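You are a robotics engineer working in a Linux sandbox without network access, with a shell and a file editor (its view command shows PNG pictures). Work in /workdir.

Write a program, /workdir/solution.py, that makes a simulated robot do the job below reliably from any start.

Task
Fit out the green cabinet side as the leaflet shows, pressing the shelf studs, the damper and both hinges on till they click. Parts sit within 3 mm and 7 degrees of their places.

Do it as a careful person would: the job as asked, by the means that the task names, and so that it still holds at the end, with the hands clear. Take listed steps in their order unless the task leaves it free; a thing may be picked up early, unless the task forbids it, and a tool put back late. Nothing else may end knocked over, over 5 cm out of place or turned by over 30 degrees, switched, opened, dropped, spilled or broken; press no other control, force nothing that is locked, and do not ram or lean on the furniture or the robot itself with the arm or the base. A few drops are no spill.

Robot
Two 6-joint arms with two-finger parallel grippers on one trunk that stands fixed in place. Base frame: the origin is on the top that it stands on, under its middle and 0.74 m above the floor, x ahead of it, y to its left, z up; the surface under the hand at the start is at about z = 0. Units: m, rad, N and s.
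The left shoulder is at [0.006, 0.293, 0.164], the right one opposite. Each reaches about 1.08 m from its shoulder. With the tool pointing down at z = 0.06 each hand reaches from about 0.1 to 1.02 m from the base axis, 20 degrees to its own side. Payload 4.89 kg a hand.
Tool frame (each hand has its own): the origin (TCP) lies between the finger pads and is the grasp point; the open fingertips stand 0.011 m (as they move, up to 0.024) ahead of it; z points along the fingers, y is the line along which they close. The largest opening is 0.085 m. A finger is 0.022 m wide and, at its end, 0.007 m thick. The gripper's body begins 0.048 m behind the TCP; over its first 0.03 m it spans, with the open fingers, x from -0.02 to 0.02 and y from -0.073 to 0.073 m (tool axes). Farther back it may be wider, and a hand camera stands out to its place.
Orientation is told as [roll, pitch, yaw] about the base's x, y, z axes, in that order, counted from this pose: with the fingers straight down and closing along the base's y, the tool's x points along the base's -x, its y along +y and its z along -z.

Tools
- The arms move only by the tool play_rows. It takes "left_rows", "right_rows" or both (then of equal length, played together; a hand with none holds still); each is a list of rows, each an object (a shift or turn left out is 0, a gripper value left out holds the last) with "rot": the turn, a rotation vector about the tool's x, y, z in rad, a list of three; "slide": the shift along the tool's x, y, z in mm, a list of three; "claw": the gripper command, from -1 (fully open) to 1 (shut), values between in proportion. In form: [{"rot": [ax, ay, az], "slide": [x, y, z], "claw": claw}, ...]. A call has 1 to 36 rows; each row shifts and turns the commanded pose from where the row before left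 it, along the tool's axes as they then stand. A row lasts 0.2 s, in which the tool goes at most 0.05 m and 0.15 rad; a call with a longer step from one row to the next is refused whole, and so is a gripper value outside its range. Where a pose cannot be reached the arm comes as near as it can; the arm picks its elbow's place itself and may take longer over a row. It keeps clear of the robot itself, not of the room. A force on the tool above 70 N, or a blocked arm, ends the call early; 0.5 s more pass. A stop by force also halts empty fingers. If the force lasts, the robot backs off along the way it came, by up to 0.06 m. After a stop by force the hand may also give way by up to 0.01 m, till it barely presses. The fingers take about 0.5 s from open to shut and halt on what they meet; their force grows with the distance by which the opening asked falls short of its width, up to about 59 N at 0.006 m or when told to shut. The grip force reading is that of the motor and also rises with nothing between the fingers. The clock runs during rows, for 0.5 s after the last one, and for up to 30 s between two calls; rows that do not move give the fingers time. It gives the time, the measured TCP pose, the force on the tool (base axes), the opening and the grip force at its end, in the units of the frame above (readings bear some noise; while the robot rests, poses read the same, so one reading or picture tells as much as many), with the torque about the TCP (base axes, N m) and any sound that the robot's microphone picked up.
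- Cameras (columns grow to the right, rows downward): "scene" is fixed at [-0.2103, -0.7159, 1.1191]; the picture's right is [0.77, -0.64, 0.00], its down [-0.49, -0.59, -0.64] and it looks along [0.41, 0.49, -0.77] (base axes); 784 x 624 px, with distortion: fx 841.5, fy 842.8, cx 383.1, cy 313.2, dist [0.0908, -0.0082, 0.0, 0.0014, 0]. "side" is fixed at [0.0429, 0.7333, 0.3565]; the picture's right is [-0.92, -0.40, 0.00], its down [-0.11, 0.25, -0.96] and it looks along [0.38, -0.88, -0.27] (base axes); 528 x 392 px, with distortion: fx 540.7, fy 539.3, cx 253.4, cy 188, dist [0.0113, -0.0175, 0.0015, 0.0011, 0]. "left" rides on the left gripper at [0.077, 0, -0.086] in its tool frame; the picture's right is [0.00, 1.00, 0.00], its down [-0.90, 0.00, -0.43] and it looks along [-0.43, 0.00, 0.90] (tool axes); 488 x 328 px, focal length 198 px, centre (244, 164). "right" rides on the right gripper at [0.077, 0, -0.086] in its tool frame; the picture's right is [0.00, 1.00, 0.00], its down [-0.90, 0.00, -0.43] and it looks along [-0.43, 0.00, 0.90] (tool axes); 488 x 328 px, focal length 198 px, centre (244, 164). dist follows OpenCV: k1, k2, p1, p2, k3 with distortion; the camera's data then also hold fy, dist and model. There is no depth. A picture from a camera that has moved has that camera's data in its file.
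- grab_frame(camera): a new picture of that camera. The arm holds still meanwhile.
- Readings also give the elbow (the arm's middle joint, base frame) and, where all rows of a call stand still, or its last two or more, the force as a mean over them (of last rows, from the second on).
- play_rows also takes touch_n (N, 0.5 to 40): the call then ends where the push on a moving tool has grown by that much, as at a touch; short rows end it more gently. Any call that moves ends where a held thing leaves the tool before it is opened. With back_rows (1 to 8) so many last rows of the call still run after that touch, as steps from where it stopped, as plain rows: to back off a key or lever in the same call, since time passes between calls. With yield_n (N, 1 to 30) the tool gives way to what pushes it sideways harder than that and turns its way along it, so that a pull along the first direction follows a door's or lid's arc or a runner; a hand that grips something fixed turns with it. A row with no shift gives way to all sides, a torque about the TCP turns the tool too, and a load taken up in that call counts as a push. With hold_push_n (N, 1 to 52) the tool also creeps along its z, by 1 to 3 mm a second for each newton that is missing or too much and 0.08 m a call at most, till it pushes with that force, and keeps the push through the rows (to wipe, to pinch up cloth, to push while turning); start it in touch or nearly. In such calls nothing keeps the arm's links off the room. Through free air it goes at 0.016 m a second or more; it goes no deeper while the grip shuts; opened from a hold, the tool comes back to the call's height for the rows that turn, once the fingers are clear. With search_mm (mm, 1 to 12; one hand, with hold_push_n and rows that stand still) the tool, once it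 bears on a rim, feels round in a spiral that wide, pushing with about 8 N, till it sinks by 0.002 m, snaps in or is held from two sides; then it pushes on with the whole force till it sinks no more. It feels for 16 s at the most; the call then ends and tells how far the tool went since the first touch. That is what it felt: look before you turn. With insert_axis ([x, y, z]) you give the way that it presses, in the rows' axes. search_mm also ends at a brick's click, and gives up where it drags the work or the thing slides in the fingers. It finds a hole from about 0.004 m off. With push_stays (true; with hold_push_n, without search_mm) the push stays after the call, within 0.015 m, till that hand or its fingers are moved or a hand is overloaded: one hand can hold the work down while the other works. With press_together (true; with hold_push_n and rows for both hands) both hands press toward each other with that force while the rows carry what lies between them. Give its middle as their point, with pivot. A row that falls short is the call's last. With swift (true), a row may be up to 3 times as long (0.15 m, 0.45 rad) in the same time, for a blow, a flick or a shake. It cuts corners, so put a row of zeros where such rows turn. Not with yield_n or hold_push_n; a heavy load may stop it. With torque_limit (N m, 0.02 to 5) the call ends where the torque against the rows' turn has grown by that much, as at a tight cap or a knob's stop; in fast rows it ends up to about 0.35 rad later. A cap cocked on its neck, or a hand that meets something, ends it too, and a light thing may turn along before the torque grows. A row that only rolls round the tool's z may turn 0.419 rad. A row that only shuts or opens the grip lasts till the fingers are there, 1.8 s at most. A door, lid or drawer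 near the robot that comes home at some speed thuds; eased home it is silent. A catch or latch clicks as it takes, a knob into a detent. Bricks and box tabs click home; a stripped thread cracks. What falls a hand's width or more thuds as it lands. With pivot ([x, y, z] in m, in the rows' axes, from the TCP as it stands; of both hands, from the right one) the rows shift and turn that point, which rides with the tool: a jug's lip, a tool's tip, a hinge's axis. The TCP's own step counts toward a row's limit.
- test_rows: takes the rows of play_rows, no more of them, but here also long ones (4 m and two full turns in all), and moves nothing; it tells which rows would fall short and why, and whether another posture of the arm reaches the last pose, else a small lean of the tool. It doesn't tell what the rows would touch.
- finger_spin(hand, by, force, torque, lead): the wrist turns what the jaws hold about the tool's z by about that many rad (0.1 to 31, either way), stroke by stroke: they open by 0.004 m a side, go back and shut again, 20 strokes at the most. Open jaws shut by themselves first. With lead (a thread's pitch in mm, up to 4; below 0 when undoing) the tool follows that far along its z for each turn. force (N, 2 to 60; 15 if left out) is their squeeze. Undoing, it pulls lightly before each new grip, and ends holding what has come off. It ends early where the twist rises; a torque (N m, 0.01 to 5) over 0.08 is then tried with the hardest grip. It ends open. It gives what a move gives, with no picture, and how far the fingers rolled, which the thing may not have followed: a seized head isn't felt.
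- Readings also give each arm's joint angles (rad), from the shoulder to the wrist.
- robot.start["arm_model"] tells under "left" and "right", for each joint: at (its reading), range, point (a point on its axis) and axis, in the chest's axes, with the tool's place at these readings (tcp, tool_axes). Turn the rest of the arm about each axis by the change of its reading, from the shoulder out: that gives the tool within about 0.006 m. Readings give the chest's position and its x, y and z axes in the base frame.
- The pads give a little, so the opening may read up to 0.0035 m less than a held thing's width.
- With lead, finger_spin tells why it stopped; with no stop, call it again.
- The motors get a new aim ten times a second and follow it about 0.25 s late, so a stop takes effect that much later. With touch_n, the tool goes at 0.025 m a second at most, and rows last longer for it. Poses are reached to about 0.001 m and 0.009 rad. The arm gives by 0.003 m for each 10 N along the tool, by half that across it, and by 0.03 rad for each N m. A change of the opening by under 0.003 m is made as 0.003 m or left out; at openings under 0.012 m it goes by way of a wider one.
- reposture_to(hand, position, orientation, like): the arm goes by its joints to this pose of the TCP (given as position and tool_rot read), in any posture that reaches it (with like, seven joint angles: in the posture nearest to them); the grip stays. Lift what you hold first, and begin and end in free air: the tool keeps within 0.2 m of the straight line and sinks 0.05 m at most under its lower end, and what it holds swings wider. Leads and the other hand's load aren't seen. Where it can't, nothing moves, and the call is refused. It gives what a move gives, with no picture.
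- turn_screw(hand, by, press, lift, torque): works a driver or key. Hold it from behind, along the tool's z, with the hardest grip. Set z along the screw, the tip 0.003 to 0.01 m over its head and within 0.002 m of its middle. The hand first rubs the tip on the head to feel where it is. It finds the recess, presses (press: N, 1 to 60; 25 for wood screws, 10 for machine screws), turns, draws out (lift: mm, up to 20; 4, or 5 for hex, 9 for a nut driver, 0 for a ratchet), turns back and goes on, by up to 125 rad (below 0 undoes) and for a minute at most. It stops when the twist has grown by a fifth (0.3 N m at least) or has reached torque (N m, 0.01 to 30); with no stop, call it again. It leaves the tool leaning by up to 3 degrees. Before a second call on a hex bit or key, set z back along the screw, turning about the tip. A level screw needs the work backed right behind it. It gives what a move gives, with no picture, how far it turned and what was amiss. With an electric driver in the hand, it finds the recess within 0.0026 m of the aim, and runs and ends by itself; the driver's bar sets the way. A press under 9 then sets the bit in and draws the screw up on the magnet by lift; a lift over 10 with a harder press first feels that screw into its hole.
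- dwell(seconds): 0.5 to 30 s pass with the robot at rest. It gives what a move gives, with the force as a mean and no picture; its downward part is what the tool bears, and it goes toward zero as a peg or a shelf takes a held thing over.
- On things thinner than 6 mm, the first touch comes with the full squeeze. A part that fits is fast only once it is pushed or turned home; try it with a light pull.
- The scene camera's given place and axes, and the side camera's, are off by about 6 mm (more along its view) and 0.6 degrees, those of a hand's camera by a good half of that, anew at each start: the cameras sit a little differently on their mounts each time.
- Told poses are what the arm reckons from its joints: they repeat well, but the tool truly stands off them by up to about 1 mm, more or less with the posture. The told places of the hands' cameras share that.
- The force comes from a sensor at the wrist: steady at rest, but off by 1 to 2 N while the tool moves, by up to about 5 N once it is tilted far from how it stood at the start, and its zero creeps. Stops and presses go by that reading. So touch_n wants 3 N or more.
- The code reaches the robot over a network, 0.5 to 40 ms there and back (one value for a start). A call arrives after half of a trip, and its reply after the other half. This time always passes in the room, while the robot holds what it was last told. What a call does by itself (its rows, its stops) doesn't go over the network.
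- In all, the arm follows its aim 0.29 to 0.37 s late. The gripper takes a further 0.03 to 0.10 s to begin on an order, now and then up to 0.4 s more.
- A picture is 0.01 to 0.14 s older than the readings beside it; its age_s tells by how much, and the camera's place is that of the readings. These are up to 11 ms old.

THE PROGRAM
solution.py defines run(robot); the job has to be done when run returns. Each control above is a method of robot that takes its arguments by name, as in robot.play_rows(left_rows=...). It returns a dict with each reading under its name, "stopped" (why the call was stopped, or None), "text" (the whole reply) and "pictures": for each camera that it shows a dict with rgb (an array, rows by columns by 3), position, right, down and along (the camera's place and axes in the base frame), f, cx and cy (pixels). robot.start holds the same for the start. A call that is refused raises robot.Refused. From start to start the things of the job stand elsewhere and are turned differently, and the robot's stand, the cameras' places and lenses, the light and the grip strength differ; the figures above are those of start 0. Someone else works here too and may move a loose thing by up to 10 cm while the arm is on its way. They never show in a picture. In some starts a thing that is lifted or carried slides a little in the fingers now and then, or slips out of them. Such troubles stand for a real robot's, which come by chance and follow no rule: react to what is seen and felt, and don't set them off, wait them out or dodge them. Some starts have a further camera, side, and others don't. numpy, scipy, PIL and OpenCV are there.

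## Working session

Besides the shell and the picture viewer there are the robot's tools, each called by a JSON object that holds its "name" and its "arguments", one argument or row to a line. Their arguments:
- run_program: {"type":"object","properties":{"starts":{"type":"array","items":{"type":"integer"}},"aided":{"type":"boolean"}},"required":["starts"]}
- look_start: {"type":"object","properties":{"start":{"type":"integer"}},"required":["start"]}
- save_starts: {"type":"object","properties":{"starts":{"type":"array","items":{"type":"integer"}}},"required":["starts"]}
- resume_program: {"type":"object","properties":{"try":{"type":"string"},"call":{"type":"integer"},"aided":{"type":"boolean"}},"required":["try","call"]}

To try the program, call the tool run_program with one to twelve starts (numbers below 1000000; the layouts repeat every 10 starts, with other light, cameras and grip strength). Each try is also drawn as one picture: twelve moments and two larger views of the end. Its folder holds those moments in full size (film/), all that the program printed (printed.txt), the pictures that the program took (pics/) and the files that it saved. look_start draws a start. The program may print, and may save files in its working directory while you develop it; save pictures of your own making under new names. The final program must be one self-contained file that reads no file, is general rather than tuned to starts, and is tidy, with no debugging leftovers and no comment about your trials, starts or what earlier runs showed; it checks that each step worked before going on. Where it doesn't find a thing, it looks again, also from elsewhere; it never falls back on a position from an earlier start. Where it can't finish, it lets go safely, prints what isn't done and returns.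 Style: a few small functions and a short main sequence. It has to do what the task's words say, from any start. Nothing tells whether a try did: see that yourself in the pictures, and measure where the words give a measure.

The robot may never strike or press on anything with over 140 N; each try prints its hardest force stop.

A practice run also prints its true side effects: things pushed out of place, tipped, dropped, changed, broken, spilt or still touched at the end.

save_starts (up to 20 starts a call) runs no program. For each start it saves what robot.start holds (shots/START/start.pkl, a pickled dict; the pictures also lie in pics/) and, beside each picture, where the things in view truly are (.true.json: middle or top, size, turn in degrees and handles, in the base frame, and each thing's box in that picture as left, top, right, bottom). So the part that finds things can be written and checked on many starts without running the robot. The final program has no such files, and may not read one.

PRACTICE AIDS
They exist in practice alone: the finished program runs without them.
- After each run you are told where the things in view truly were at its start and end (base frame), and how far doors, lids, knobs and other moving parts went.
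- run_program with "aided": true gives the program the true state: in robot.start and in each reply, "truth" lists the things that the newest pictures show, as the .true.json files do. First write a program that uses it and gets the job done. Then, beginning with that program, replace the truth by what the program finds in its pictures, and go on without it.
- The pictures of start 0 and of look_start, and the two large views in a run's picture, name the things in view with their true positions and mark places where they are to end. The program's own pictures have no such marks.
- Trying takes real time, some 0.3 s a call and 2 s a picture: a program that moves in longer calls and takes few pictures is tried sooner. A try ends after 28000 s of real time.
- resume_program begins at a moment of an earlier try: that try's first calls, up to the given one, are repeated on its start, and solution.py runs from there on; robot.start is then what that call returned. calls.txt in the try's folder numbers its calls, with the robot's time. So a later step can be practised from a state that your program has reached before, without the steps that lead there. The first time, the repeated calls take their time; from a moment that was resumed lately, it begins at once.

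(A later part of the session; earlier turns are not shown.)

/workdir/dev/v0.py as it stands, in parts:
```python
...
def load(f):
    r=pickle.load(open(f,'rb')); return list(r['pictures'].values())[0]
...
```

View /workdir/runs/008_start1/film.png

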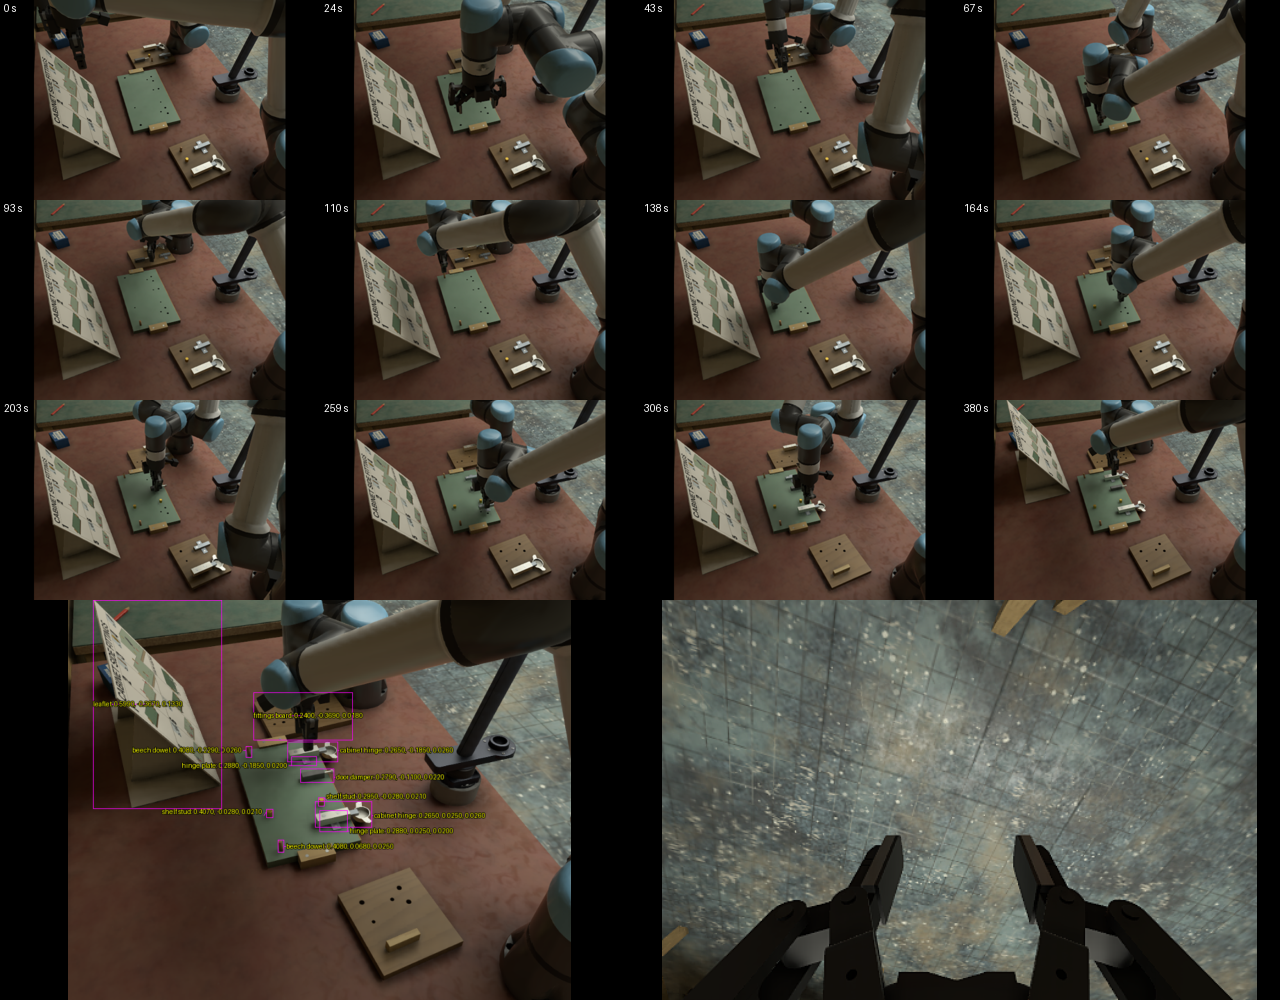

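```bash
cd /workdir; cat > dev/tr.py <<'E'
import pickle,sys,numpy as np
L=pickle.load(open(f'/workdir/runs/{sys.argv[1]}/log.pkl','rb')); last={}
for e in L:
    if e[0]=='look' and e[7]:
        seen={}
        for t in e[7]:
            k=seen[t['name']]=seen.get(t['name'],-1)+1
            if t['name']=='fittings board': k=t['size'][1]
            if not any(w in t['name'] for w in sys.argv[2:]): continue
            v=(t['centre'],t['yaw'],t['tilt'])
            if last.get((t['name'],k))!=v: print(e[1],t['name'],k,v)
            last[t['name'],k]=v
E
python3 dev/tr.py 008_start1 leaflet dowel; python3 dev/tr.py 008_start5 leaflet dowel; for s in 1 5; do sed -n '/= dowel left/,/= shelf/p' runs/008_start$s/printed.txt | sed 's/stopped in.*TOUCH.*/T/' | grep -v "grasp\|board near\|part" | cut -c1-120; done
```

```text
5 beech dowel 0 ([0.301, 0.223, 0.022], -83.0, 0)
5 beech dowel 1 ([0.248, -0.318, 0.022], -86.0, 0)
5 leaflet 0 ([0.628, -0.017, 0.133], -84.0, 0)
44 beech dowel 0 ([0.407, 0.068, 0.048], -90.0, 0)
62 beech dowel 0 ([0.408, 0.068, 0.025], -90.0, 4)
70 beech dowel 1 ([0.249, -0.318, 0.022], -86.0, 0)
73 beech dowel 1 ([0.407, -0.227, 0.047], -60.0, 1)
90 beech dowel 1 ([0.408, -0.229, 0.026], -60.0, 6)
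176 leaflet 0 ([0.63, -0.038, 0.133], -84.0, 0)
234 leaflet 0 ([0.599, -0.367, 0.133], -85.0, 0)
5 beech dowel 0 ([0.218, 0.176, 0.022], -57.0, 0)
5 beech dowel 1 ([0.329, -0.386, 0.022], -73.0, 0)
5 leaflet 0 ([0.644, -0.059, 0.133], -86.0, 0)
42 beech dowel 0 ([0.218, 0.177, 0.022], -57.0, 0)
45 beech dowel 0 ([0.406, 0.068, 0.048], -90.0, 0)
59 beech dowel 0 ([0.407, 0.068, 0.023], -90.0, 1)
69 beech dowel 1 ([0.408, -0.228, 0.047], -61.0, 0)
86 beech dowel 1 ([0.408, -0.227, 0.028], -59.0, 6)
172 leaflet 0 ([0.66, -0.154, 0.133], -90.0, 0)
[34 48s] ===== dowel left
[41 58s] in hand gripped [-0.4, -0.1, 0.1] r[-0.0, -0.2, 0.0] 0.55 [-0.7, 0.0, 32.2] r[-0.0, -180.0, -0.0]
[44 62s] in hand over [-0.2, 0.5, -0.4] r[0.0, 0.8, 0.0] 0.59 [-0.7, 0.0, 32.2] r[-0.0, -180.0, -0.0]
[50 68s] touch [-0.2, 0.1, 10.1] T
[51 69s] lean [-0.2, 0.0, 10.0] None
[52 71s] push [-0.3, -0.2, 9.8] 
[57 77s] top [0.5, -0.2, 7.5] T
[58 78s] press 30 [1.9, -1.2, 2.5] [-1.4, -0.6, 22.0] 
[59 80s] press 50 [1.6, -1.9, 1.7] [-8.5, 3.3, 49.6] 
[62 82s] seated [0.5, -0.1, 0.5] r[1.1, 0.6, -0.0] 0.74
[62 82s] ===== dowel right
[70 95s] in hand gripped [-0.2, -0.2, 0.8] r[-0.0, 0.8, -0.0] 0.58 [0.1, 0.0, 32.3] r[-0.0, -180.0, -0.0]
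[73 99s] in hand over [0.5, 0.0, 0.4] r[0.0, -1.1, 0.0] 0.55 [0.1, 0.0, 32.3] r[-0.0, -180.0, -0.0]
[78 104s] touch [0.0, -0.5, 9.3] T
[79 106s] push [0.3, -0.9, 7.9] 
[85 113s] top [-0.4, -0.4, 7.9] T
[86 114s] press 30 [0.8, -1.6, 5.4] [-0.2, -1.4, 24.8] 
[87 115s] press 50 [1.8, -2.5, 2.5] [-4.1, 5.2, 48.8] 
[90 118s] seated [0.0, -0.0, 0.1] r[1.7, 0.0, -0.0] 0.60
[90 118s] ===== shelf stud right
[34 46s] ===== dowel left
[42 58s] in hand gripped [-0.4, -0.3, 0.5] r[0.0, 0.1, -0.0] 0.43 [0.7, 0.0, 32.6] r[-0.0, -180.0, -0.0]
[45 62s] in hand over [0.5, 0.8, -0.0] r[-0.0, -0.6, 0.0] 0.69 [0.7, 0.0, 32.6] r[-0.0, -180.0, -0.0]
[48 66s] touch [0.3, -0.4, 4.9] T
[49 68s] push [0.9, -0.7, -0.9] 
[54 74s] top [0.2, -0.1, -0.5] T
[55 76s] press 30 [0.6, -0.8, -1.2] [-5.8, 1.2, 28.5] 
[56 77s] press 50 [0.9, -1.7, -1.2] [-10.6, 2.8, 48.8] 
[59 79s] seated [0.3, -0.1, 0.4] r[0.1, 0.4, -0.0] 0.76
[59 79s] ===== dowel right
[66 90s] in hand gripped [0.1, 0.6, -0.4] r[-0.0, -0.1, 0.0] 0.72 [0.2, 0.0, 32.0] r[-0.0, -180.0, -0.0]
[69 94s] in hand over [0.4, 0.2, -0.7] r[0.0, -1.2, -0.0] 0.73 [0.2, 0.0, 32.0] r[-0.0, -180.0, -0.0]
[75 100s] touch [-0.1, 0.4, 9.1] T
[76 102s] push [0.6, 0.4, 7.0] 
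[81 108s] top [0.2, 0.2, 6.8] T
[82 109s] press 30 [2.5, 0.9, 5.5] [-0.9, 0.2, 27.3] 
[83 111s] press 50 [2.9, 1.6, 3.8] [-6.1, 0.8, 50.0] 
[86 113s] seated [-0.4, 0.3, -0.2] r[-1.5, -0.5, -0.0] 0.61
[86 113s] ===== shelf stud right
```

```bash
cd /workdir; cat dev/p1_geom.py dev/p2_kit.py
```

```text
"""Fit out the green cabinet side: dowels, shelf studs, damper, hinge plates, hinges.

The hand cameras are calibrated on the panel's holes. Boards and parts are found by fitting
their edges to the pictures. Lengths are in mm and angles in rad; poses are 4 x 4 matrices.
"""
from dataclasses import dataclass

import cv2
import numpy as np
from scipy.optimize import least_squares
from scipy.spatial.transform import Rotation


# ---------------------------------------------------------------- geometry

def pose(x=0.0, y=0.0, z=0.0, yaw=0.0, pitch=0.0, roll=0.0):
    T = np.eye(4)
    T[:3, :3] = Rotation.from_euler('xyz', [roll, pitch, yaw]).as_matrix()
    T[:3, 3] = x, y, z
    return T


def twist(v):
    """The pose made of a shift v[:3] and a rotation vector v[3:]."""
    T = np.eye(4)
    T[:3, :3] = Rotation.from_rotvec(v[3:6]).as_matrix()
    T[:3, 3] = v[:3]
    return T


def apply(T, points):
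    return np.asarray(points, float) @ T[:3, :3].T + T[:3, 3]


def turn_of(T):
    return Rotation.from_matrix(T[:3, :3]).as_rotvec()


def yaw_of(T):
    """The heading of a pose, told by its y axis."""
    return np.arctan2(-T[0, 1], T[1, 1])


def wrap(angle):
    return (angle + np.pi) % (2 * np.pi) - np.pi


def raised(T, dz):
    return pose(z=dz) @ T


inv, norm = np.linalg.inv, np.linalg.norm
DOWN = pose(pitch=np.pi)


class Shape:
    """Convex solids, each a set of planes, and samples along their edges.

    A sample holds a point, the edge's direction and the normals of the two faces that meet there.
    """

    def __init__(self, solids=(), edges=np.zeros((0, 4, 3))):
        self.solids, self.edges = list(solids), edges

    def __add__(self, other):
        return Shape(self.solids + other.solids, np.concatenate([self.edges, other.edges]))

    def at(self, T):
        edges = self.edges @ T[:3, :3].T
        edges[:, 0] += T[:3, 3]
        return Shape([planes @ inv(T) for planes in self.solids], edges)

    @property
    def points(self):
        return self.edges[:, 0]

    def distance(self, points):
        """About how far each point lies outside."""
        return np.min([(points @ s[:, :3].T + s[:, 3]).max(1) for s in self.solids], 0)

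    def hides(self, points, eye):
        hidden = np.zeros(len(points), bool)
        for planes in self.solids:
            height = points @ planes[:, :3].T + planes[:, 3] + 0.05
            rate = (eye - points) @ planes[:, :3].T + 1e-9
            cut = -height / rate
            hidden |= np.where(rate < 0, cut, 0).max(1) < np.where(rate > 0, cut, 1).min(1)
        return hidden


def prism(outline, low, high, spacing=2.0):
    """An upright solid over a convex, counter-clockwise outline."""
    up = np.array([0.0, 0.0, 1.0])
    corners = np.c_[outline, np.zeros(len(outline))]
    sides = np.roll(corners, -1, 0) - corners
    normals = np.cross(sides, up) / norm(sides, axis=1)[:, None]
    edges = []
    for corner, side, normal, before in zip(corners, sides, normals, np.roll(normals, 1, 0)):
        for z, run, other in ((low, side, -up), (high, side, up), (low, (high - low) * up, before)):
            count = max(1, round(norm(run) / spacing))
            edges += [(corner + z * up + run * (i + 0.5) / count, run / norm(run), normal, other)
                      for i in range(count)]
    walls = np.c_[normals, -(normals * corners).sum(1)]
    return Shape([np.vstack([walls, [0, 0, 1, -high], [0, 0, -1, low]])], np.array(edges))


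def box(x0, x1, y0, y1, low, high, spacing=2.0):
    return prism([(x0, y0), (x1, y0), (x1, y1), (x0, y1)], low, high, spacing)


def rod(x, y, radius, low, high):
    angles = np.linspace(0, 2 * np.pi, 32 if radius > 10 else 16, endpoint=False)
    return prism(np.c_[x + radius * np.cos(angles), y + radius * np.sin(angles)], low, high)


def screw_head(x, y, radius, z):
    edges = rod(x, y, radius, z - 1, z).edges
    return Shape([], edges[edges[:, 3, 2] > 0.5])


# ---------------------------------------------------------------- the kit

@dataclass
class Kind:
    """A fitting. Its frame lies on the face it is mounted on, x toward the cabinet's back."""
    name: str
    shape: Shape
    width: float      # between the fingers
    top: float        # of the face that is pressed
    depth: float      # from first touch to home
    grip: float       # height of the TCP that holds it
    round: bool = False
    clicks: bool = False


DOWEL = Kind('dowel', rod(0, 0, 3.8, -11.7, 22.7), 8, 23, 12, 32, round=True)
STUD = Kind('shelf stud', rod(0, 0, 5.85, 0, 13.5) + rod(0, 0, 2.2, -8.7, 0),
            12, 14, 9, 27, round=True, clicks=True)
DAMPER = Kind('damper',
              box(-27.7, 23.7, -7.6, 7.6, 0, 16.6) + rod(-12, 0, 3.4, -10, 0) + rod(12, 0, 2.4, -10, 0)
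              + (rod(-9.6, 0, 3, -43.6, -27.7) + rod(-9.6, 0, 4.7, -48.6, -43.6)).at(pose(pitch=np.pi / 2)),
              16, 17, 10, 27.5, clicks=True)
PLATE = Kind('hinge plate',
             box(-29.7, 31.4, -6.6, 6.6, 0, 14) + box(-8.7, 8.7, -26.5, 26.5, 0, 3.2)
             + rod(0, 16, 3.4, -10, 0) + rod(0, -16, 3.4, -10, 0) + rod(24, 0, 2.4, -10, 0)
             + screw_head(22, 0, 3.5, 14.2) + screw_head(0, 18, 3.5, 3.5) + screw_head(0, -18, 3.5, 3.5),
             14, 14, 10, 29)
EAR = prism([(-68.8, 15), (-55.3, 15), (-59.8, 28.5), (-66.6, 31.7), (-72.6, 29)], -0.75, 0.75)
HINGE = Kind('hinge',
             box(-33.8, 35.8, -9.8, 9.8, 4.6, 21.2) + box(-52.4, -33.8, -6.2, 6.2, 6.6, 14)
             + rod(-62.3, 0, 17.4, -6, 6.3) + EAR.at(pose(z=5.3)) + EAR.at(pose(z=5.3, roll=np.pi))
             + screw_head(-10, 0, 4.1, 21.5) + screw_head(20, 0, 4.1, 21.5),
             20, 21, 9.5, 31, clicks=True)

PANEL_TOP, BOARD_TOP = 18.0, 16.0
HOLES = np.array([(x, y, 0.0) for x, y in (
    (0, 148), (0, -148), (0, 52), (-112, 52), (-128, -30), (-104, -30),
    (-120, 121), (-120, 89), (-96, 105), (-120, -121), (-120, -89), (-96, -105))])
BOARD_LENGTH = {'left': 150, 'right': 212}
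# In the leaflet's order: kind, its board, its seat on that board, its place on the panel.
LEAFLET = [(DOWEL, 'left', (43, -50, 16), (0, 148)), (DOWEL, 'right', (12, 50, 16), (0, -148)),
           (STUD, 'right', (12, 8, 16), (0, 52)), (STUD, 'left', (43, -8, 16), (-112, 52)),
           (DAMPER, 'right', (72, 30, 16), (-116, -30)),
           (PLATE, 'right', (-64, 34, 16), (-120, -105)), (PLATE, 'left', (-33, -34, 16), (-120, 105)),
           (HINGE, 'left', (19, 46, 22), (-120, 105)), (HINGE, 'right', (-12, -46, 22), (-120, -105))]


def board_shape(side):
    return box(-BOARD_LENGTH[side] / 2, BOARD_LENGTH[side] / 2, -82, 82, 0, BOARD_TOP, 5)


def fingertip(opening):
    """How far the fingertips stand ahead of the TCP."""
    return 23.7 - 12.7 * (opening / 85) ** 3


def finger_shape(opening):
    tip, half = fingertip(opening), opening / 2
    one = (box(-11, 11, half, half + 7.5, tip - 38, tip, 4)
           + box(-8, 8, half + 7, half + 15, tip - 40, tip - 6, 6)
           + box(-19, 19, half + 1, half + 34, tip - 90, tip - 38, 12))
    return one + one.at(pose(yaw=np.pi))


class Trouble(Exception):
    """A step did not work."""
```

```bash
cd /workdir; cat dev/p3_see.py dev/p4_find.py
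```

```text
# ---------------------------------------------------------------- pictures

class View:
    """A hand camera's picture with the camera's pose and the fingers that stand in its way."""

    def __init__(self, picture, correction, fingers):
        axes = np.array([picture['right'], picture['down'], picture['along']]).T
        self.told = twist(np.r_[1000 * np.array(picture['position']),
                                Rotation.from_matrix(axes).as_rotvec()])
        self.pose = self.told @ correction
        self.focal, self.centre = picture['f'], np.array([picture['cx'], picture['cy']]) - 0.5
        self.rgb, self.fingers = np.ascontiguousarray(picture['rgb'], np.uint8), fingers
        red, green, blue = cv2.split(np.log(self.rgb + np.float32(0.25 * self.rgb.mean() + 2)))
        self.tones = cv2.merge([cv2.GaussianBlur(tone, (0, 0), blur) for tone, blur in (
            ((red + green + blue) / 3, 0.6), (2 * (red - green), 0.9), (green - blue, 0.9))])
        dx, dy = (cv2.Scharr(self.tones, cv2.CV_32F, *d, scale=1 / 32) for d in ((1, 0), (0, 1)))
        self.slopes = dx, dy
        xx, yy, xy = (dx * dx).sum(2), (dy * dy).sum(2), (dx * dy).sum(2)
        self.grain = max(2 * float(np.sqrt(np.median(xx + yy))), 0.02)
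        self.edginess = np.dstack([xx - yy, 2 * xy]) / (xx + yy + self.grain ** 2)[..., None]

    def project(self, points):
        local = apply(inv(self.pose), points)
        return local[..., :2] / np.maximum(local[..., 2:], 1) * self.focal + self.centre

    def ground(self, pixels, z):
        """Where the rays of these pixels meet the level z."""
        rays = np.c_[(pixels - self.centre) / self.focal, np.ones(len(pixels))] @ self.pose[:3, :3].T
        return self.pose[:3, 3] + rays * (z - self.pose[2, 3]) / np.minimum(rays[:, 2:], -1e-3)

    def shows(self, points, cover=Shape()):
        pixels = self.project(points)
        inside = ((pixels > 3) & (pixels < np.array(self.rgb.shape[1::-1]) - 4)).all(1)
        return inside & ~(self.fingers + cover).hides(points, self.pose[:3, 3])

    def outline(self, shape, cover):
        """The shape's visible edge samples, and the unit normal of each in the picture."""
        points, runs, first, second = shape.edges.transpose(1, 0, 2)
        front = [((self.pose[:3, 3] - points) * normal).sum(1) > 0 for normal in (first, second)]
        sharp = (first * second).sum(1) < 0.8
        keep = np.flatnonzero((front[0] ^ front[1]) | (front[0] & sharp))
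        keep = keep[self.shows(points[keep], shape + cover)]
        along = self.project(points[keep] + 0.1 * runs[keep]) - self.project(points[keep])
        return points[keep], along[:, ::-1] * [1, -1] / (norm(along, axis=1)[:, None] + 1e-9)

    def nearest_edges(self, points, normals, reach):
        """For each sample, the pixel of the likeliest edge across it, and that edge's weight."""
        steps = np.arange(-2.5 * reach - 1, 2.5 * reach + 1.1, 0.5)
        pixels = self.project(points)
        dx, dy = (sample(slope, pixels[:, None] + steps[:, None] * normals[:, None], cv2.INTER_CUBIC)
                  for slope in self.slopes)
        slope = norm(dx * normals[:, :1, None] + dy * normals[:, 1:, None], axis=2)
        left, mid, right = slope[:, :-2], slope[:, 1:-1], slope[:, 2:]
        offset = steps[1:-1] + 0.25 * (right - left) / np.maximum(2 * mid - left - right, 1e-6)
        weight = (mid >= left) * (mid > right) * mid ** 2 / (mid ** 2 + self.grain ** 2)
        best = np.arange(len(points)), np.argmax(
            weight * np.sqrt(mid) * np.exp(-0.5 * (offset / reach) ** 2), 1)
        return pixels + np.clip(offset[best], steps[0], steps[-1])[:, None] * normals, weight[best]


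def sample(image, pixels, how=cv2.INTER_LINEAR):
    return cv2.remap(image, pixels.astype(np.float32), None, how)


def agreement(edginess, pixels, normals):
    """How well each row of pixels lies on edges that have these normals, from -1 to 1."""
    doubled = np.c_[normals[:, 0] ** 2 - normals[:, 1] ** 2, 2 * normals[:, 0] * normals[:, 1]]
    return (sample(edginess, pixels) * doubled).sum(2).mean(1)


def fit(shape, guess, views, freedom, cover=Shape(), reaches=(3, 2, 1.2, 0.8, 0.8)):
    """Move a shape from the guess onto the pictures' edges; gives its pose and a score up to 1.

    freedom tells how far off the guess may be, along and about each of its own axes.
    """
    freedom, v, score = np.array(freedom, float), np.zeros(6), 0.0
    for reach in reaches:
        placed, matches = shape.at(guess @ twist(v * freedom)), []
        for view in views:
            points, normals = view.outline(placed, cover)
            if len(points) >= 6:
                matches.append((view, apply(inv(guess @ twist(v * freedom)), points), normals,
                                *view.nearest_edges(points, normals, reach)))
        if not matches:
            return guess, 0.0

        def misses(v):
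            T = guess @ twist(v * freedom)
            return np.concatenate([((view.project(apply(T, own)) - found) * normals).sum(1)
                                   for view, own, normals, found, _ in matches])

        strength, miss = np.concatenate([match[4] for match in matches]), misses(v)
        slope = np.array([(misses(v + 0.01 * step) - miss) / 0.01 for step in np.eye(6)]).T
        for _ in range(4):
            weighted = slope.T * strength / (1 + (miss / (0.6 * reach)) ** 2)
            step = np.linalg.solve(weighted @ slope + np.eye(6), -weighted @ miss - v)
            v, miss = v + step, miss + slope @ step
        score = float(np.mean(strength * np.exp(-0.5 * (miss / 0.7) ** 2)))
    return guess @ twist(v * freedom), score


def dark_spots(view):
    """The middles of small dark spots on an even ground, in pixels."""
    green = view.rgb[..., 1]
    shade = cv2.GaussianBlur(green / (cv2.medianBlur(green.copy(), 31) + 1.0), (0, 0), 0.5)
    count, labels, stats, _ = cv2.connectedComponentsWithStats(np.uint8(shade < 0.65))
    spots = []
    for label in range(1, count):
        x, y, w, h, area = stats[label]
        if not 2 <= area < 400 or min(x, y, shade.shape[1] - x - w, shade.shape[0] - y - h) < 4:
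            continue
        window = np.s_[y - 4:y + h + 4, x - 4:x + w + 4]
        spot = cv2.dilate(np.uint8(labels[window] == label), np.ones((5, 5), np.uint8))
        ring = shade[window][cv2.dilate(spot, np.ones((3, 3), np.uint8)) > spot]
        if ring.min() > 0.78 * np.median(ring) and ring.max() < 1.25 * np.median(ring):
            m = cv2.moments(spot * np.clip(0.92 - shade[window] / np.median(ring), 1e-6, 0.6))
            spots.append((x - 4 + m['m10'] / m['m00'], y - 4 + m['m01'] / m['m00']))
    return np.array(spots).reshape(-1, 2)


def match_holes(view):
    """The panel's pose, if the picture shows most of its hole pattern."""
    spots = view.ground(dark_spots(view), PANEL_TOP) @ [1, 1j, 0]
    holes, best = HOLES @ [1, 1j, 0], (5.0, None)
    spans = spots[:, None] - spots
    for a, b in zip(*np.nonzero(np.triu(abs(holes[:, None] - holes)) > 120)):
        for i, j in zip(*np.nonzero(abs(abs(spans / (holes[a] - holes[b])) - 1) < 0.06)):
            turn = spans[i, j] / (holes[a] - holes[b])
            origin = spots[i] - turn * holes[a]
            misses = abs((origin + turn * holes)[:, None] - spots).min(1)
            hits = np.exp(-0.5 * (misses / 2) ** 2).sum()
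            if hits > best[0] + 1e-6:
                best = hits, pose(origin.real, origin.imag, PANEL_TOP, np.angle(turn))
    return best[1]


def solve_mount(views, panel):
    """The camera's true seat on the hand and the panel's pose, from the holes in several views."""
    spots = [dark_spots(view) for view in views]
    v = np.zeros(10)

    def holes_in(view, v):
        view.pose = view.told @ twist(v)
        return view.project(apply(panel @ pose(*v[6:]), HOLES))

    for limit in (9, 4, 1.5):
        pairs = []
        for view, found in zip(views, spots):
            view.pose = view.told @ twist(v)
            places = apply(panel @ pose(*v[6:]), HOLES)
            apart = norm(view.ground(found, places[0, 2])[:, None] - places, axis=2)
            near = apart.min(1) < limit
            pairs.append((view, apart.argmin(1)[near], found[near]))
        result = least_squares(
            lambda v: np.concatenate([(holes_in(view, v)[which] - found).ravel()
                                      for view, which, found in pairs] + [0.5 * v[8:9]]),
            v, x_scale='jac', loss='soft_l1', f_scale=0.4)
        v = result.x
    if sum(len(found) >= 3 for _, _, found in pairs) < 4 or np.median(abs(result.fun)) > 0.4:
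        raise Trouble('the camera could not be calibrated on the holes')
    return twist(v), panel @ pose(*v[6:])


def board_guesses(view, side, cell=2.5):
    """Likely poses of a board: where a rectangle of its size lies best on the picture's edges."""
    xs, ys = np.arange(-50, 750, cell), np.arange(-400, 400, cell) + view.pose[1, 3]
    grid = np.dstack([*np.meshgrid(xs, ys), np.full((len(ys), len(xs)), BOARD_TOP)])
    plan = cv2.GaussianBlur(sample(view.tones, view.project(grid)), (0, 0), 0.7)
    dx, dy = (cv2.Scharr(plan, cv2.CV_32F, *d, scale=1 / 32) for d in ((1, 0), (0, 1)))
    doubled = ((dx + 1j * dy) ** 2).sum(2) / ((dx * dx + dy * dy).sum(2) + view.grain ** 2)
    doubled *= cv2.erode(np.uint8(sample(view.tones, view.project(grid))[..., 0] > 1), np.ones((7, 7)))
    field = cv2.GaussianBlur(np.float32(np.dstack([doubled.real, doubled.imag])), (0, 0), 1)
    rim = board_shape(side).edges
    rim, half, guesses = Shape([], rim[rim[:, 3, 2] > 0.5]), int(140 / cell), []
    for yaw in np.arange(0, np.pi, 0.03):
        edges, stencil = rim.at(pose(yaw=yaw)).edges, np.zeros((2 * half + 1,) * 2 + (2,), np.float32)
        column, row = (np.round(edges[:, 0, :2] / cell).astype(int) + half).T
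        normal = (edges[:, 2] @ [1, 1j, 0]) ** 2
        stencil[row, column] = np.c_[normal.real, normal.imag]
        scores = cv2.matchTemplate(field, stencil, cv2.TM_CCORR)
        for _ in range(3):
            _, score, _, (i, j) = cv2.minMaxLoc(scores)
            guesses.append((score, pose(xs[i + half], ys[j + half], 0, yaw)))
            cv2.circle(scores, (i, j), 12, 0, -1)
    return [T @ pose(yaw=turn) for T in distinct(guesses, 8, 15) for turn in (0, np.pi)]


def distinct(scored, count, apart):
    """The best of some scored poses, leaving out those close to a better one."""
    kept = []
    for _, T in sorted(scored, key=lambda item: -item[0]):
        if len(kept) < count and all(norm((T - K)[:3] * [40, 40, 40, 1]) > apart for K in kept):
            kept.append(T)
    return kept
```

```bash
cd /workdir; cat dev/p5_arm.py dev/p6_job.py dev/tail.py dev/build.sh dev/tr.py; ls runs dev
```

```text
# ---------------------------------------------------------------- arms

WRIST_OFFSET = 133.0    # of the hand from the plane of its arm
CARRY = 100.0           # height of the TCP at which a held part clears the others


class Arm:
    def __init__(self, robot, side):
        self.robot, self.side, self.sign = robot, side, 1 if side == 'left' else -1
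        self.reply = robot.start
        self.foot = 1000 * np.array(robot.start['arm_model'][side]['point'][0][:2])
        self.correction = np.eye(4)     # of the camera's seat
        self.panel = None               # the panel's pose as this arm reckons it
        self.sounds = ''

    def read(self, name):
        return np.array(self.reply[f'{self.side}_{name}'], float)

    @property
    def tool(self):
        return pose(*1000 * self.read('position'), *self.read('tool_rot')[::-1]) @ DOWN

    @property
    def opening(self):
        return 1000 * float(self.read('gripper_width'))

    def play(self, rows, **options):
        """Play rows; tells whether they ran to their end."""
        try:
            self.reply = self.robot.play_rows(**{f'{self.side}_rows': rows}, **options)
        except self.robot.Refused as refusal:
            raise Trouble(f'a move was refused: {refusal}')
        self.sounds += str(self.reply.get('heard') or '')
        return not self.reply['stopped']

    def look(self):
        picture = self.robot.grab_frame(camera=self.side)['pictures'][self.side]
        return View(picture, self.correction, finger_shape(self.opening).at(self.tool))

    def rows_along(self, path):
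        steps = [inv(a) @ b for a, b in zip([self.tool] + path, path)]
        return [{'slide': step[:3, 3].tolist(), 'rot': turn_of(step).tolist()} for step in steps]

    def line(self, goal, step=45.0):
        start = self.tool
        shift, turn = goal[:3, 3] - start[:3, 3], turn_of(inv(start) @ goal)
        count = int(max(norm(shift) / step, norm(turn) / 0.14)) + 1
        return [pose(*shift * t) @ start @ twist(np.r_[0, 0, 0, turn * t])
                for t in np.arange(1, count + 1) / count]

    def polar(self, T):
        """A tool pose as distance from the arm's foot, heading of the arm, height, wrist turn, lean."""
        x, y = T[:2, 3] - self.foot
        distance = max(np.hypot(x, y), WRIST_OFFSET)
        heading = np.arctan2(y, x) + self.sign * np.arcsin(WRIST_OFFSET / distance)
        lean = turn_of(pose(yaw=-yaw_of(T)) @ T @ DOWN)
        return np.r_[distance, heading, T[2, 3], wrap(yaw_of(T) - heading), lean]

    def unpolar(self, v):
        bearing = v[1] - self.sign * np.arcsin(WRIST_OFFSET / v[0])
        x, y = self.foot + v[0] * np.array([np.cos(bearing), np.sin(bearing)])
        return pose(x, y, v[2], v[3] + v[1]) @ twist(np.r_[0, 0, 0, v[4:]]) @ DOWN

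    def arc(self, *goals):
        """A path through the goals that goes round the arm's foot and keeps the wrist in its range."""
        path = []
        for start, goal in zip((self.tool,) + goals, goals):
            a, b, count = self.polar(start), self.polar(goal), 1
            while True:
                leg = [self.unpolar(v) for v in np.linspace(a, b, count + 1)]
                steps = [inv(p) @ q for p, q in zip(leg, leg[1:])]
                excess = max(max(norm(s[:3, 3]) / 48, norm(turn_of(s)) / 0.145) for s in steps)
                if excess <= 1:
                    break
                count = int(count * excess) + 1
            path += leg[1:]
        return path

    def follow(self, path, opening=None):
        rows = self.rows_along(path) + [{}]
        if opening is not None:
            rows[0]['claw'] = 1 - opening / 42.5
        for first in range(0, len(rows), 36):
            if not self.play(rows[first:first + 36]):
                raise Trouble(f"the {self.side} arm was stopped: {self.reply['stopped']}")
        if norm((self.tool - path[-1])[:3, 3]) > 25:
            raise Trouble(f'the {self.side} arm fell short')

    def settle(self, goal, within=0.45):
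        """Take out what the joints' play leaves over."""
        for _ in range(4):
            step = inv(self.tool) @ goal
            miss, turn = (goal - self.tool)[:3, 3], turn_of(step)
            askew = norm(turn) > 0.009
            if norm(miss * [1, 1, 0.4]) < within and not askew:
                return
            gain = 1 if norm(miss) > 1.5 else 0.7
            self.follow(self.line(self.tool @ twist(np.r_[gain * step[:3, 3], turn * askew])))

    def set_opening(self, opening):
        self.play([{'claw': 1 - opening / 42.5}])

    def room(self, T, other):
        """How much room this arm has with its tool at T, from itself, the other arm's foot and the trunk."""
        wrist = T @ pose(z=-242)
        distance, heading, height, turn = self.polar(wrist)[:4]
        shoulder = self.foot + 138 * self.sign * np.array([np.sin(heading), -np.cos(heading)])
        hand = apply(T, [(85, 0, -90), (-55, 0, -105), (0, 45, -50), (0, -45, -50)])[:, :2]
        posts = np.array([self.foot, other.foot, shoulder, (0, 0)])
        stretch = np.hypot(np.sqrt(distance ** 2 - WRIST_OFFSET ** 2) - 100, height - 164)
        return min(distance - 225, 805 - stretch, 200 * (3.05 - abs(turn)),
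                   norm(hand[:, None] - posts, axis=2).min() - 95)

    def park(self, behind=False):
        """Stand aside, or swing right back to let the other arm work near this one's foot."""
        stops = [self.unpolar(np.r_[distance, self.sign * heading, 300, np.zeros(4)])
                 for distance, heading in ((340, 1.0), (340, 2.6), (500, 2.8))]
        goal = stops[2 if behind else 0]
        if norm((self.tool - goal)[:3, 3]) < 30:
            return
        if abs(self.polar(self.tool)[1]) > 2.3:
            stops = [goal] if behind else stops[1::-1]
        else:
            stops = [raised(self.tool, max(0, 130 - self.tool[2, 3]))] + stops[:3 if behind else 1]
        self.follow(self.arc(*stops))

    def travel(self, goal, opening=None):
        """Go over the things on the table to a pose."""
        if abs(self.polar(self.tool)[1]) > 2.3:
            self.park()
        over = [raised(T, CARRY - T[2, 3]) for T in (self.tool, goal) if T[2, 3] < CARRY - 5]
        self.follow(self.arc(*over, goal), opening)


# ---------------------------------------------------------------- the job

FLAT = np.array([1, 1, 0, 0, 0, 0.02])


@dataclass
class Part:
    kind: Kind
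    board: str
    seat: np.ndarray
    place: np.ndarray
    state: str = 'in its seat'


class Bench:
    def __init__(self, robot):
        self.arms = {side: Arm(robot, side) for side in ('left', 'right')}
        self.parts = [Part(kind, side, pose(*seat), pose(*place)) for kind, side, seat, place in LEAFLET]
        self.boards = {}

    def other(self, arm):
        return self.arms['right' if arm.side == 'left' else 'left']

    def stock(self, side, without=None):
        return sum((part.kind.shape.at(part.seat) for part in self.parts
                    if part.board == side and part.state == 'in its seat' and part is not without), Shape())

    def go(self, arm, goal, opening=None):
        other = self.other(arm)
        if norm(goal[:2, 3] - other.foot) < 400 and goal[1, 3] * other.sign > 130:
            other.park(behind=True)
        elif abs(other.polar(other.tool)[1]) < 2.3:
            other.park()
        arm.travel(goal, opening)


def find_panel(bench, arm):
    for x, y, yaw in ((400, -50, 0), (330, -50, 0), (380, 80, 0), (380, -180, 0), (400, 0, 1.2)):
        bench.go(arm, pose(x, y, 230, yaw, 0.25) @ DOWN, 85)
        panel = match_holes(arm.look())
        if panel is not None:
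            return panel
    raise Trouble('the cabinet side was not found')


def calibrate(bench, arm, panel):
    views = []
    for stand in ((-50, 0, 150), (-95, 0, 130, 1.2), (-85, 60 * arm.sign, 100), (-95, 0, 130, -1.2),
                  (-70, 60 * arm.sign, 130, 0, 0, -0.4 * arm.sign), (-60, 0, 110, 0, 0.4)):
        bench.go(arm, panel @ pose(z=-PANEL_TOP) @ pose(*stand) @ DOWN, 85)
        views.append(arm.look())
    arm.correction, arm.panel = solve_mount(views, panel)


def find_board(bench, side):
    arm, shape = bench.arms[side], board_shape(side) + bench.stock(side)
    middle = 230 if side == 'left' else -380
    for x, y in ((390, 0), (390, 100), (390, -100)):
        bench.go(arm, pose(x, middle + y, 280, 1.5 * arm.sign, 0.1) @ DOWN, 85)
        view = arm.look()
        found, score = max((fit(shape, guess, [view], 6 * FLAT, reaches=(2, 1.2, 0.8))
                            for guess in board_guesses(view, side)), key=lambda item: item[1])
        note('board', side, found, score)
        if score > 0.5:
            bench.boards[side] = found
            return
    raise Trouble(f'the {side} board was not found')


def choose_grasp(bench, part, where):
    kind, options = part.kind, []
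    around = bench.stock(part.board, part).at(bench.boards[part.board])
    fingers = finger_shape(kind.width + 11)
    for arm in bench.arms.values():
        for turn in np.arange(-np.pi, np.pi - 0.01, np.pi / 12 if kind.round else np.pi):
            tool = where @ pose(z=kind.grip, yaw=turn) @ DOWN
            room = min(arm.room(T, bench.other(arm)) for T in (tool, raised(tool, 60)))
            gap = fingers.at(tool).distance(around.points).min() if around.solids else 9
            cost = 10 * max(0, 20 - room) + 30 * max(0, 4.5 - gap) + 10 * abs(turn) + 50 * (arm.side != part.board)
            options.append((cost, room, gap, arm, turn))
    best = min(options, key=lambda option: option[0])
    note('grasp', best[:3], best[3].side, best[4])
    return best[3:]


def pick(bench, part):
    kind = part.kind
    arm, turn = choose_grasp(bench, part, bench.boards[part.board] @ part.seat)
    seat = part.seat @ pose(yaw=turn * kind.round)
    hold = pose(z=kind.grip, yaw=turn * (not kind.round)) @ DOWN
    bench.go(arm, raised(bench.boards[part.board] @ seat @ hold, 35), 50)
    view = arm.look()
    board, score = fit(board_shape(part.board) + bench.stock(part.board), bench.boards[part.board], [view], 5 * FLAT, reaches=(6, 4, 2, 1.2, 0.8))
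    note('board near', board, score)
    if score < 0.55:
        raise Trouble('the board has moved')
    bench.boards[part.board] = board
    cover = (board_shape(part.board) + bench.stock(part.board, part)).at(board)
    where, score = fit(kind.shape, board @ seat, [view], [0.5, 0.5, 0, 0, 0, 0.02 * (not kind.round)], cover, (1.5, 1, 0.8))
    note('part', inv(board @ seat) @ where, score)
    arm.follow(arm.line(raised(where @ hold, 18), 15), kind.width + 11)
    arm.settle(raised(where @ hold, 18), 1.0)
    arm.follow(arm.line(where @ hold, 10))
    arm.settle(where @ hold, 0.7)
    arm.set_opening(0)
    if abs(arm.opening - kind.width) > 3.5:
        raise Trouble('grasp missed')
    grip = inv(arm.tool) @ where
    grip = pose(grip[0, 3], 0, grip[2, 3]) @ twist(np.r_[0, 0, 0, turn_of(inv(hold))])
    in_hand(arm, kind, grip, 'gripped', cover)
    part.state = 'held'
    arm.follow(arm.line(raised(arm.tool, CARRY - arm.tool[2, 3]), 10))
    return arm, grip


def in_hand(arm, kind, grip, tag, cover=Shape()):
    seen, score = fit(kind.shape, arm.tool @ grip, [arm.look()], [2, 0.5, 2, 0, 0.05, 0.005], cover)
    note('in hand', tag, inv(arm.tool @ grip) @ seen, score, grip)
    return inv(arm.tool) @ seen


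def back_off(arm, opening):
    arm.set_opening(opening)
    arm.play([{'slide': [0, 0, -15]}] * 3)


def insert(bench, arm, part, grip):
    kind = part.kind
    home = arm.panel @ part.place @ inv(grip)
    bench.go(arm, raised(home, kind.depth + 12))
    in_hand(arm, kind, grip, 'over')
    arm.follow(arm.line(raised(home, kind.depth + 3)))
    arm.settle(raised(home, kind.depth + 3))
    arm.sounds = ''
    arm.play(arm.rows_along(arm.line(raised(arm.tool, -kind.depth - 4), 2.5)), touch_n=8)
    note('touch', arm.tool - home, arm.reply['stopped'])
    if kind.depth - 2 < (arm.tool - home)[2, 3]:
        arm.play([{}] * 3, hold_push_n=10)
        note('lean', arm.tool - home, arm.reply['stopped'])
    if kind.depth - 2 < (arm.tool - home)[2, 3]:
        arm.play([{}] * 3, hold_push_n=15, search_mm=4)
        note('search', arm.tool - home, arm.reply['text'].split('chest axes')[1])
    arm.play([{}] * 4, hold_push_n=18)
    note('push', arm.tool - home, arm.sounds)
    back_off(arm, kind.width + 11)
    part.state = 'set'


def press(arm, part):
    kind = part.kind
    home = arm.panel @ part.place @ pose(z=kind.top + fingertip(0)) @ DOWN
    if abs(wrap(yaw_of(arm.tool) - yaw_of(home))) > 2:
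        home = home @ pose(yaw=np.pi)
    arm.follow(arm.line(raised(home, 20)), 0)
    arm.settle(raised(home, 12), 0.8)
    arm.play(arm.rows_along(arm.line(raised(arm.tool, -15), 4)), touch_n=5)
    note('top', arm.tool - home, arm.reply['stopped'])
    for force in (30, 50):
        arm.play([{}] * 4, hold_push_n=force)
        note('press', force, arm.tool - home, arm.read('wrist_force'), arm.sounds)
        if 'snap' in arm.sounds:
            break
    arm.play([{'slide': [0, 0, -15]}] * 3)


def run(robot):
    bench = Bench(robot)
    for arm in bench.arms.values():
        arm.follow(arm.line(raised(arm.tool, max(0, 330 - arm.tool[2, 3]))))
    panel = find_panel(bench, bench.arms['left'])
    for side in ('left', 'right'):
        calibrate(bench, bench.arms[side], panel)
        note('cal', side, bench.arms[side].correction, bench.arms[side].panel)
        find_board(bench, side)
    for part in bench.parts:
        for attempt in range(2):
            note('=====', part.kind.name, part.board)
            try:
                arm, grip = pick(bench, part)
                insert(bench, arm, part, grip)
                if 'snap' not in arm.sounds and part.kind is not PLATE:
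                    press(arm, part)
                arm.follow(arm.line(raised(arm.tool, 85 - arm.tool[2, 3])), 60)
                home = arm.panel @ part.place
                seen, score = fit(part.kind.shape, home, [arm.look()], [1, 1, 1, 0.03, 0.03, 0.03], box(-200, 200, -200, 200, -20, 0, 400).at(arm.panel))
                note('seated', inv(home) @ seen, score)
                break
            except Trouble as trouble:
                note('TROUBLE', trouble)
                for arm in bench.arms.values():
                    if arm.tool[2, 3] < 200:
                        arm.look()
                        arm.follow(arm.line(raised(arm.tool, 60)), 85)
                        arm.look()
                if part.state != 'in its seat':
                    break
                find_board(bench, part.board)


# ---- development logging
import pickle as _pk, time as _tm
_LOG = []
_STATE = {'n': 0, 'truth': None, 't': 0}
def _fmt(a):
    if isinstance(a, np.ndarray) and a.shape == (4, 4):
        s = str(a[:3, 3].round(1).tolist())
        return s + (' r' + str(np.degrees(turn_of(a)).round(1).tolist()) if a[3, 3] == 1 else '')
    if isinstance(a, (float, np.floating)): return '%.2f' % a
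    if isinstance(a, np.ndarray): return str(a.round(2).tolist())
    if isinstance(a, (tuple, list)): return '(' + ' '.join(map(_fmt, a)) + ')'
    return str(a).replace('the force on the tool changed by as much as was asked', 'TOUCH')[:400]
def note(*a):
    print('[%d %.0fs]' % (_STATE['n'], _STATE['t']), *map(_fmt, a))
    _LOG.append(('note', _STATE['n'], [x if isinstance(x, (np.ndarray, str, float, int)) else str(x) for x in a]))
_look = Arm.look
def _logged_look(self):
    v = _look(self)
    _LOG.append(('look', _STATE['n'], self.side, self.tool, self.opening, self.correction, self.panel, _STATE['truth']))
    return v
Arm.look = _logged_look
class _Spy:
    def __init__(s, r): s._r = r; s.start = r.start; s.Refused = r.Refused
    def __getattr__(s, name):
        def call(**k):
            r = getattr(s._r, name)(**k); _STATE['n'] += 1
            if name == 'grab_frame': _STATE['truth'] = r.get('truth')
            else:
                _STATE['t'] = r.get('time_s', _STATE['t'])
                _LOG.append(('call', _STATE['n'], name, k, r['text']))
                if r.get('heard'): note('heard', r['heard'])
            return r
        return call
_run = run
def run(robot):
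    t = _tm.time()
    try: _run(_Spy(robot))
    finally:
        _pk.dump(_LOG, open('log.pkl', 'wb')); print('real', round(_tm.time() - t), 'cpu', round(_tm.process_time()))
#!/bin/bash
cd /workdir/dev; cat p1_geom.py p2_kit.py p3_see.py p4_find.py p5_arm.py p6_job.py > full.py; cat full.py tail.py > ../solution.py; python3 -c "import sys; sys.path.insert(0,'..'); import solution" && wc -l full.py
import pickle,sys,numpy as np
L=pickle.load(open(f'/workdir/runs/{sys.argv[1]}/log.pkl','rb')); last={}
for e in L:
    if e[0]=='look' and e[7]:
        seen={}
        for t in e[7]:
            k=seen[t['name']]=seen.get(t['name'],-1)+1
            if t['name']=='fittings board': k=t['size'][1]
            if not any(w in t['name'] for w in sys.argv[2:]): continue
            v=(t['centre'],t['yaw'],t['tilt'])
            if last.get((t['name'],k))!=v: print(e[1],t['name'],k,v)
            last[t['name'],k]=v
dev:
build.sh
cal0.py
d_left0.npy
d_right0.npy
full.py
lib0.py
m1.py
m2.py
m3.py
m4.py
m5.py
p1_geom.py
p2_kit.py
p3_see.py
p4_find.py
p5_arm.py
p6_job.py
sheet.py
t1.py
tail.py
tr.py
v0.py

runs:
002_start1
003_start0
004_start0
005_start0
006_start11
007_start0
008_start1
008_start5
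```

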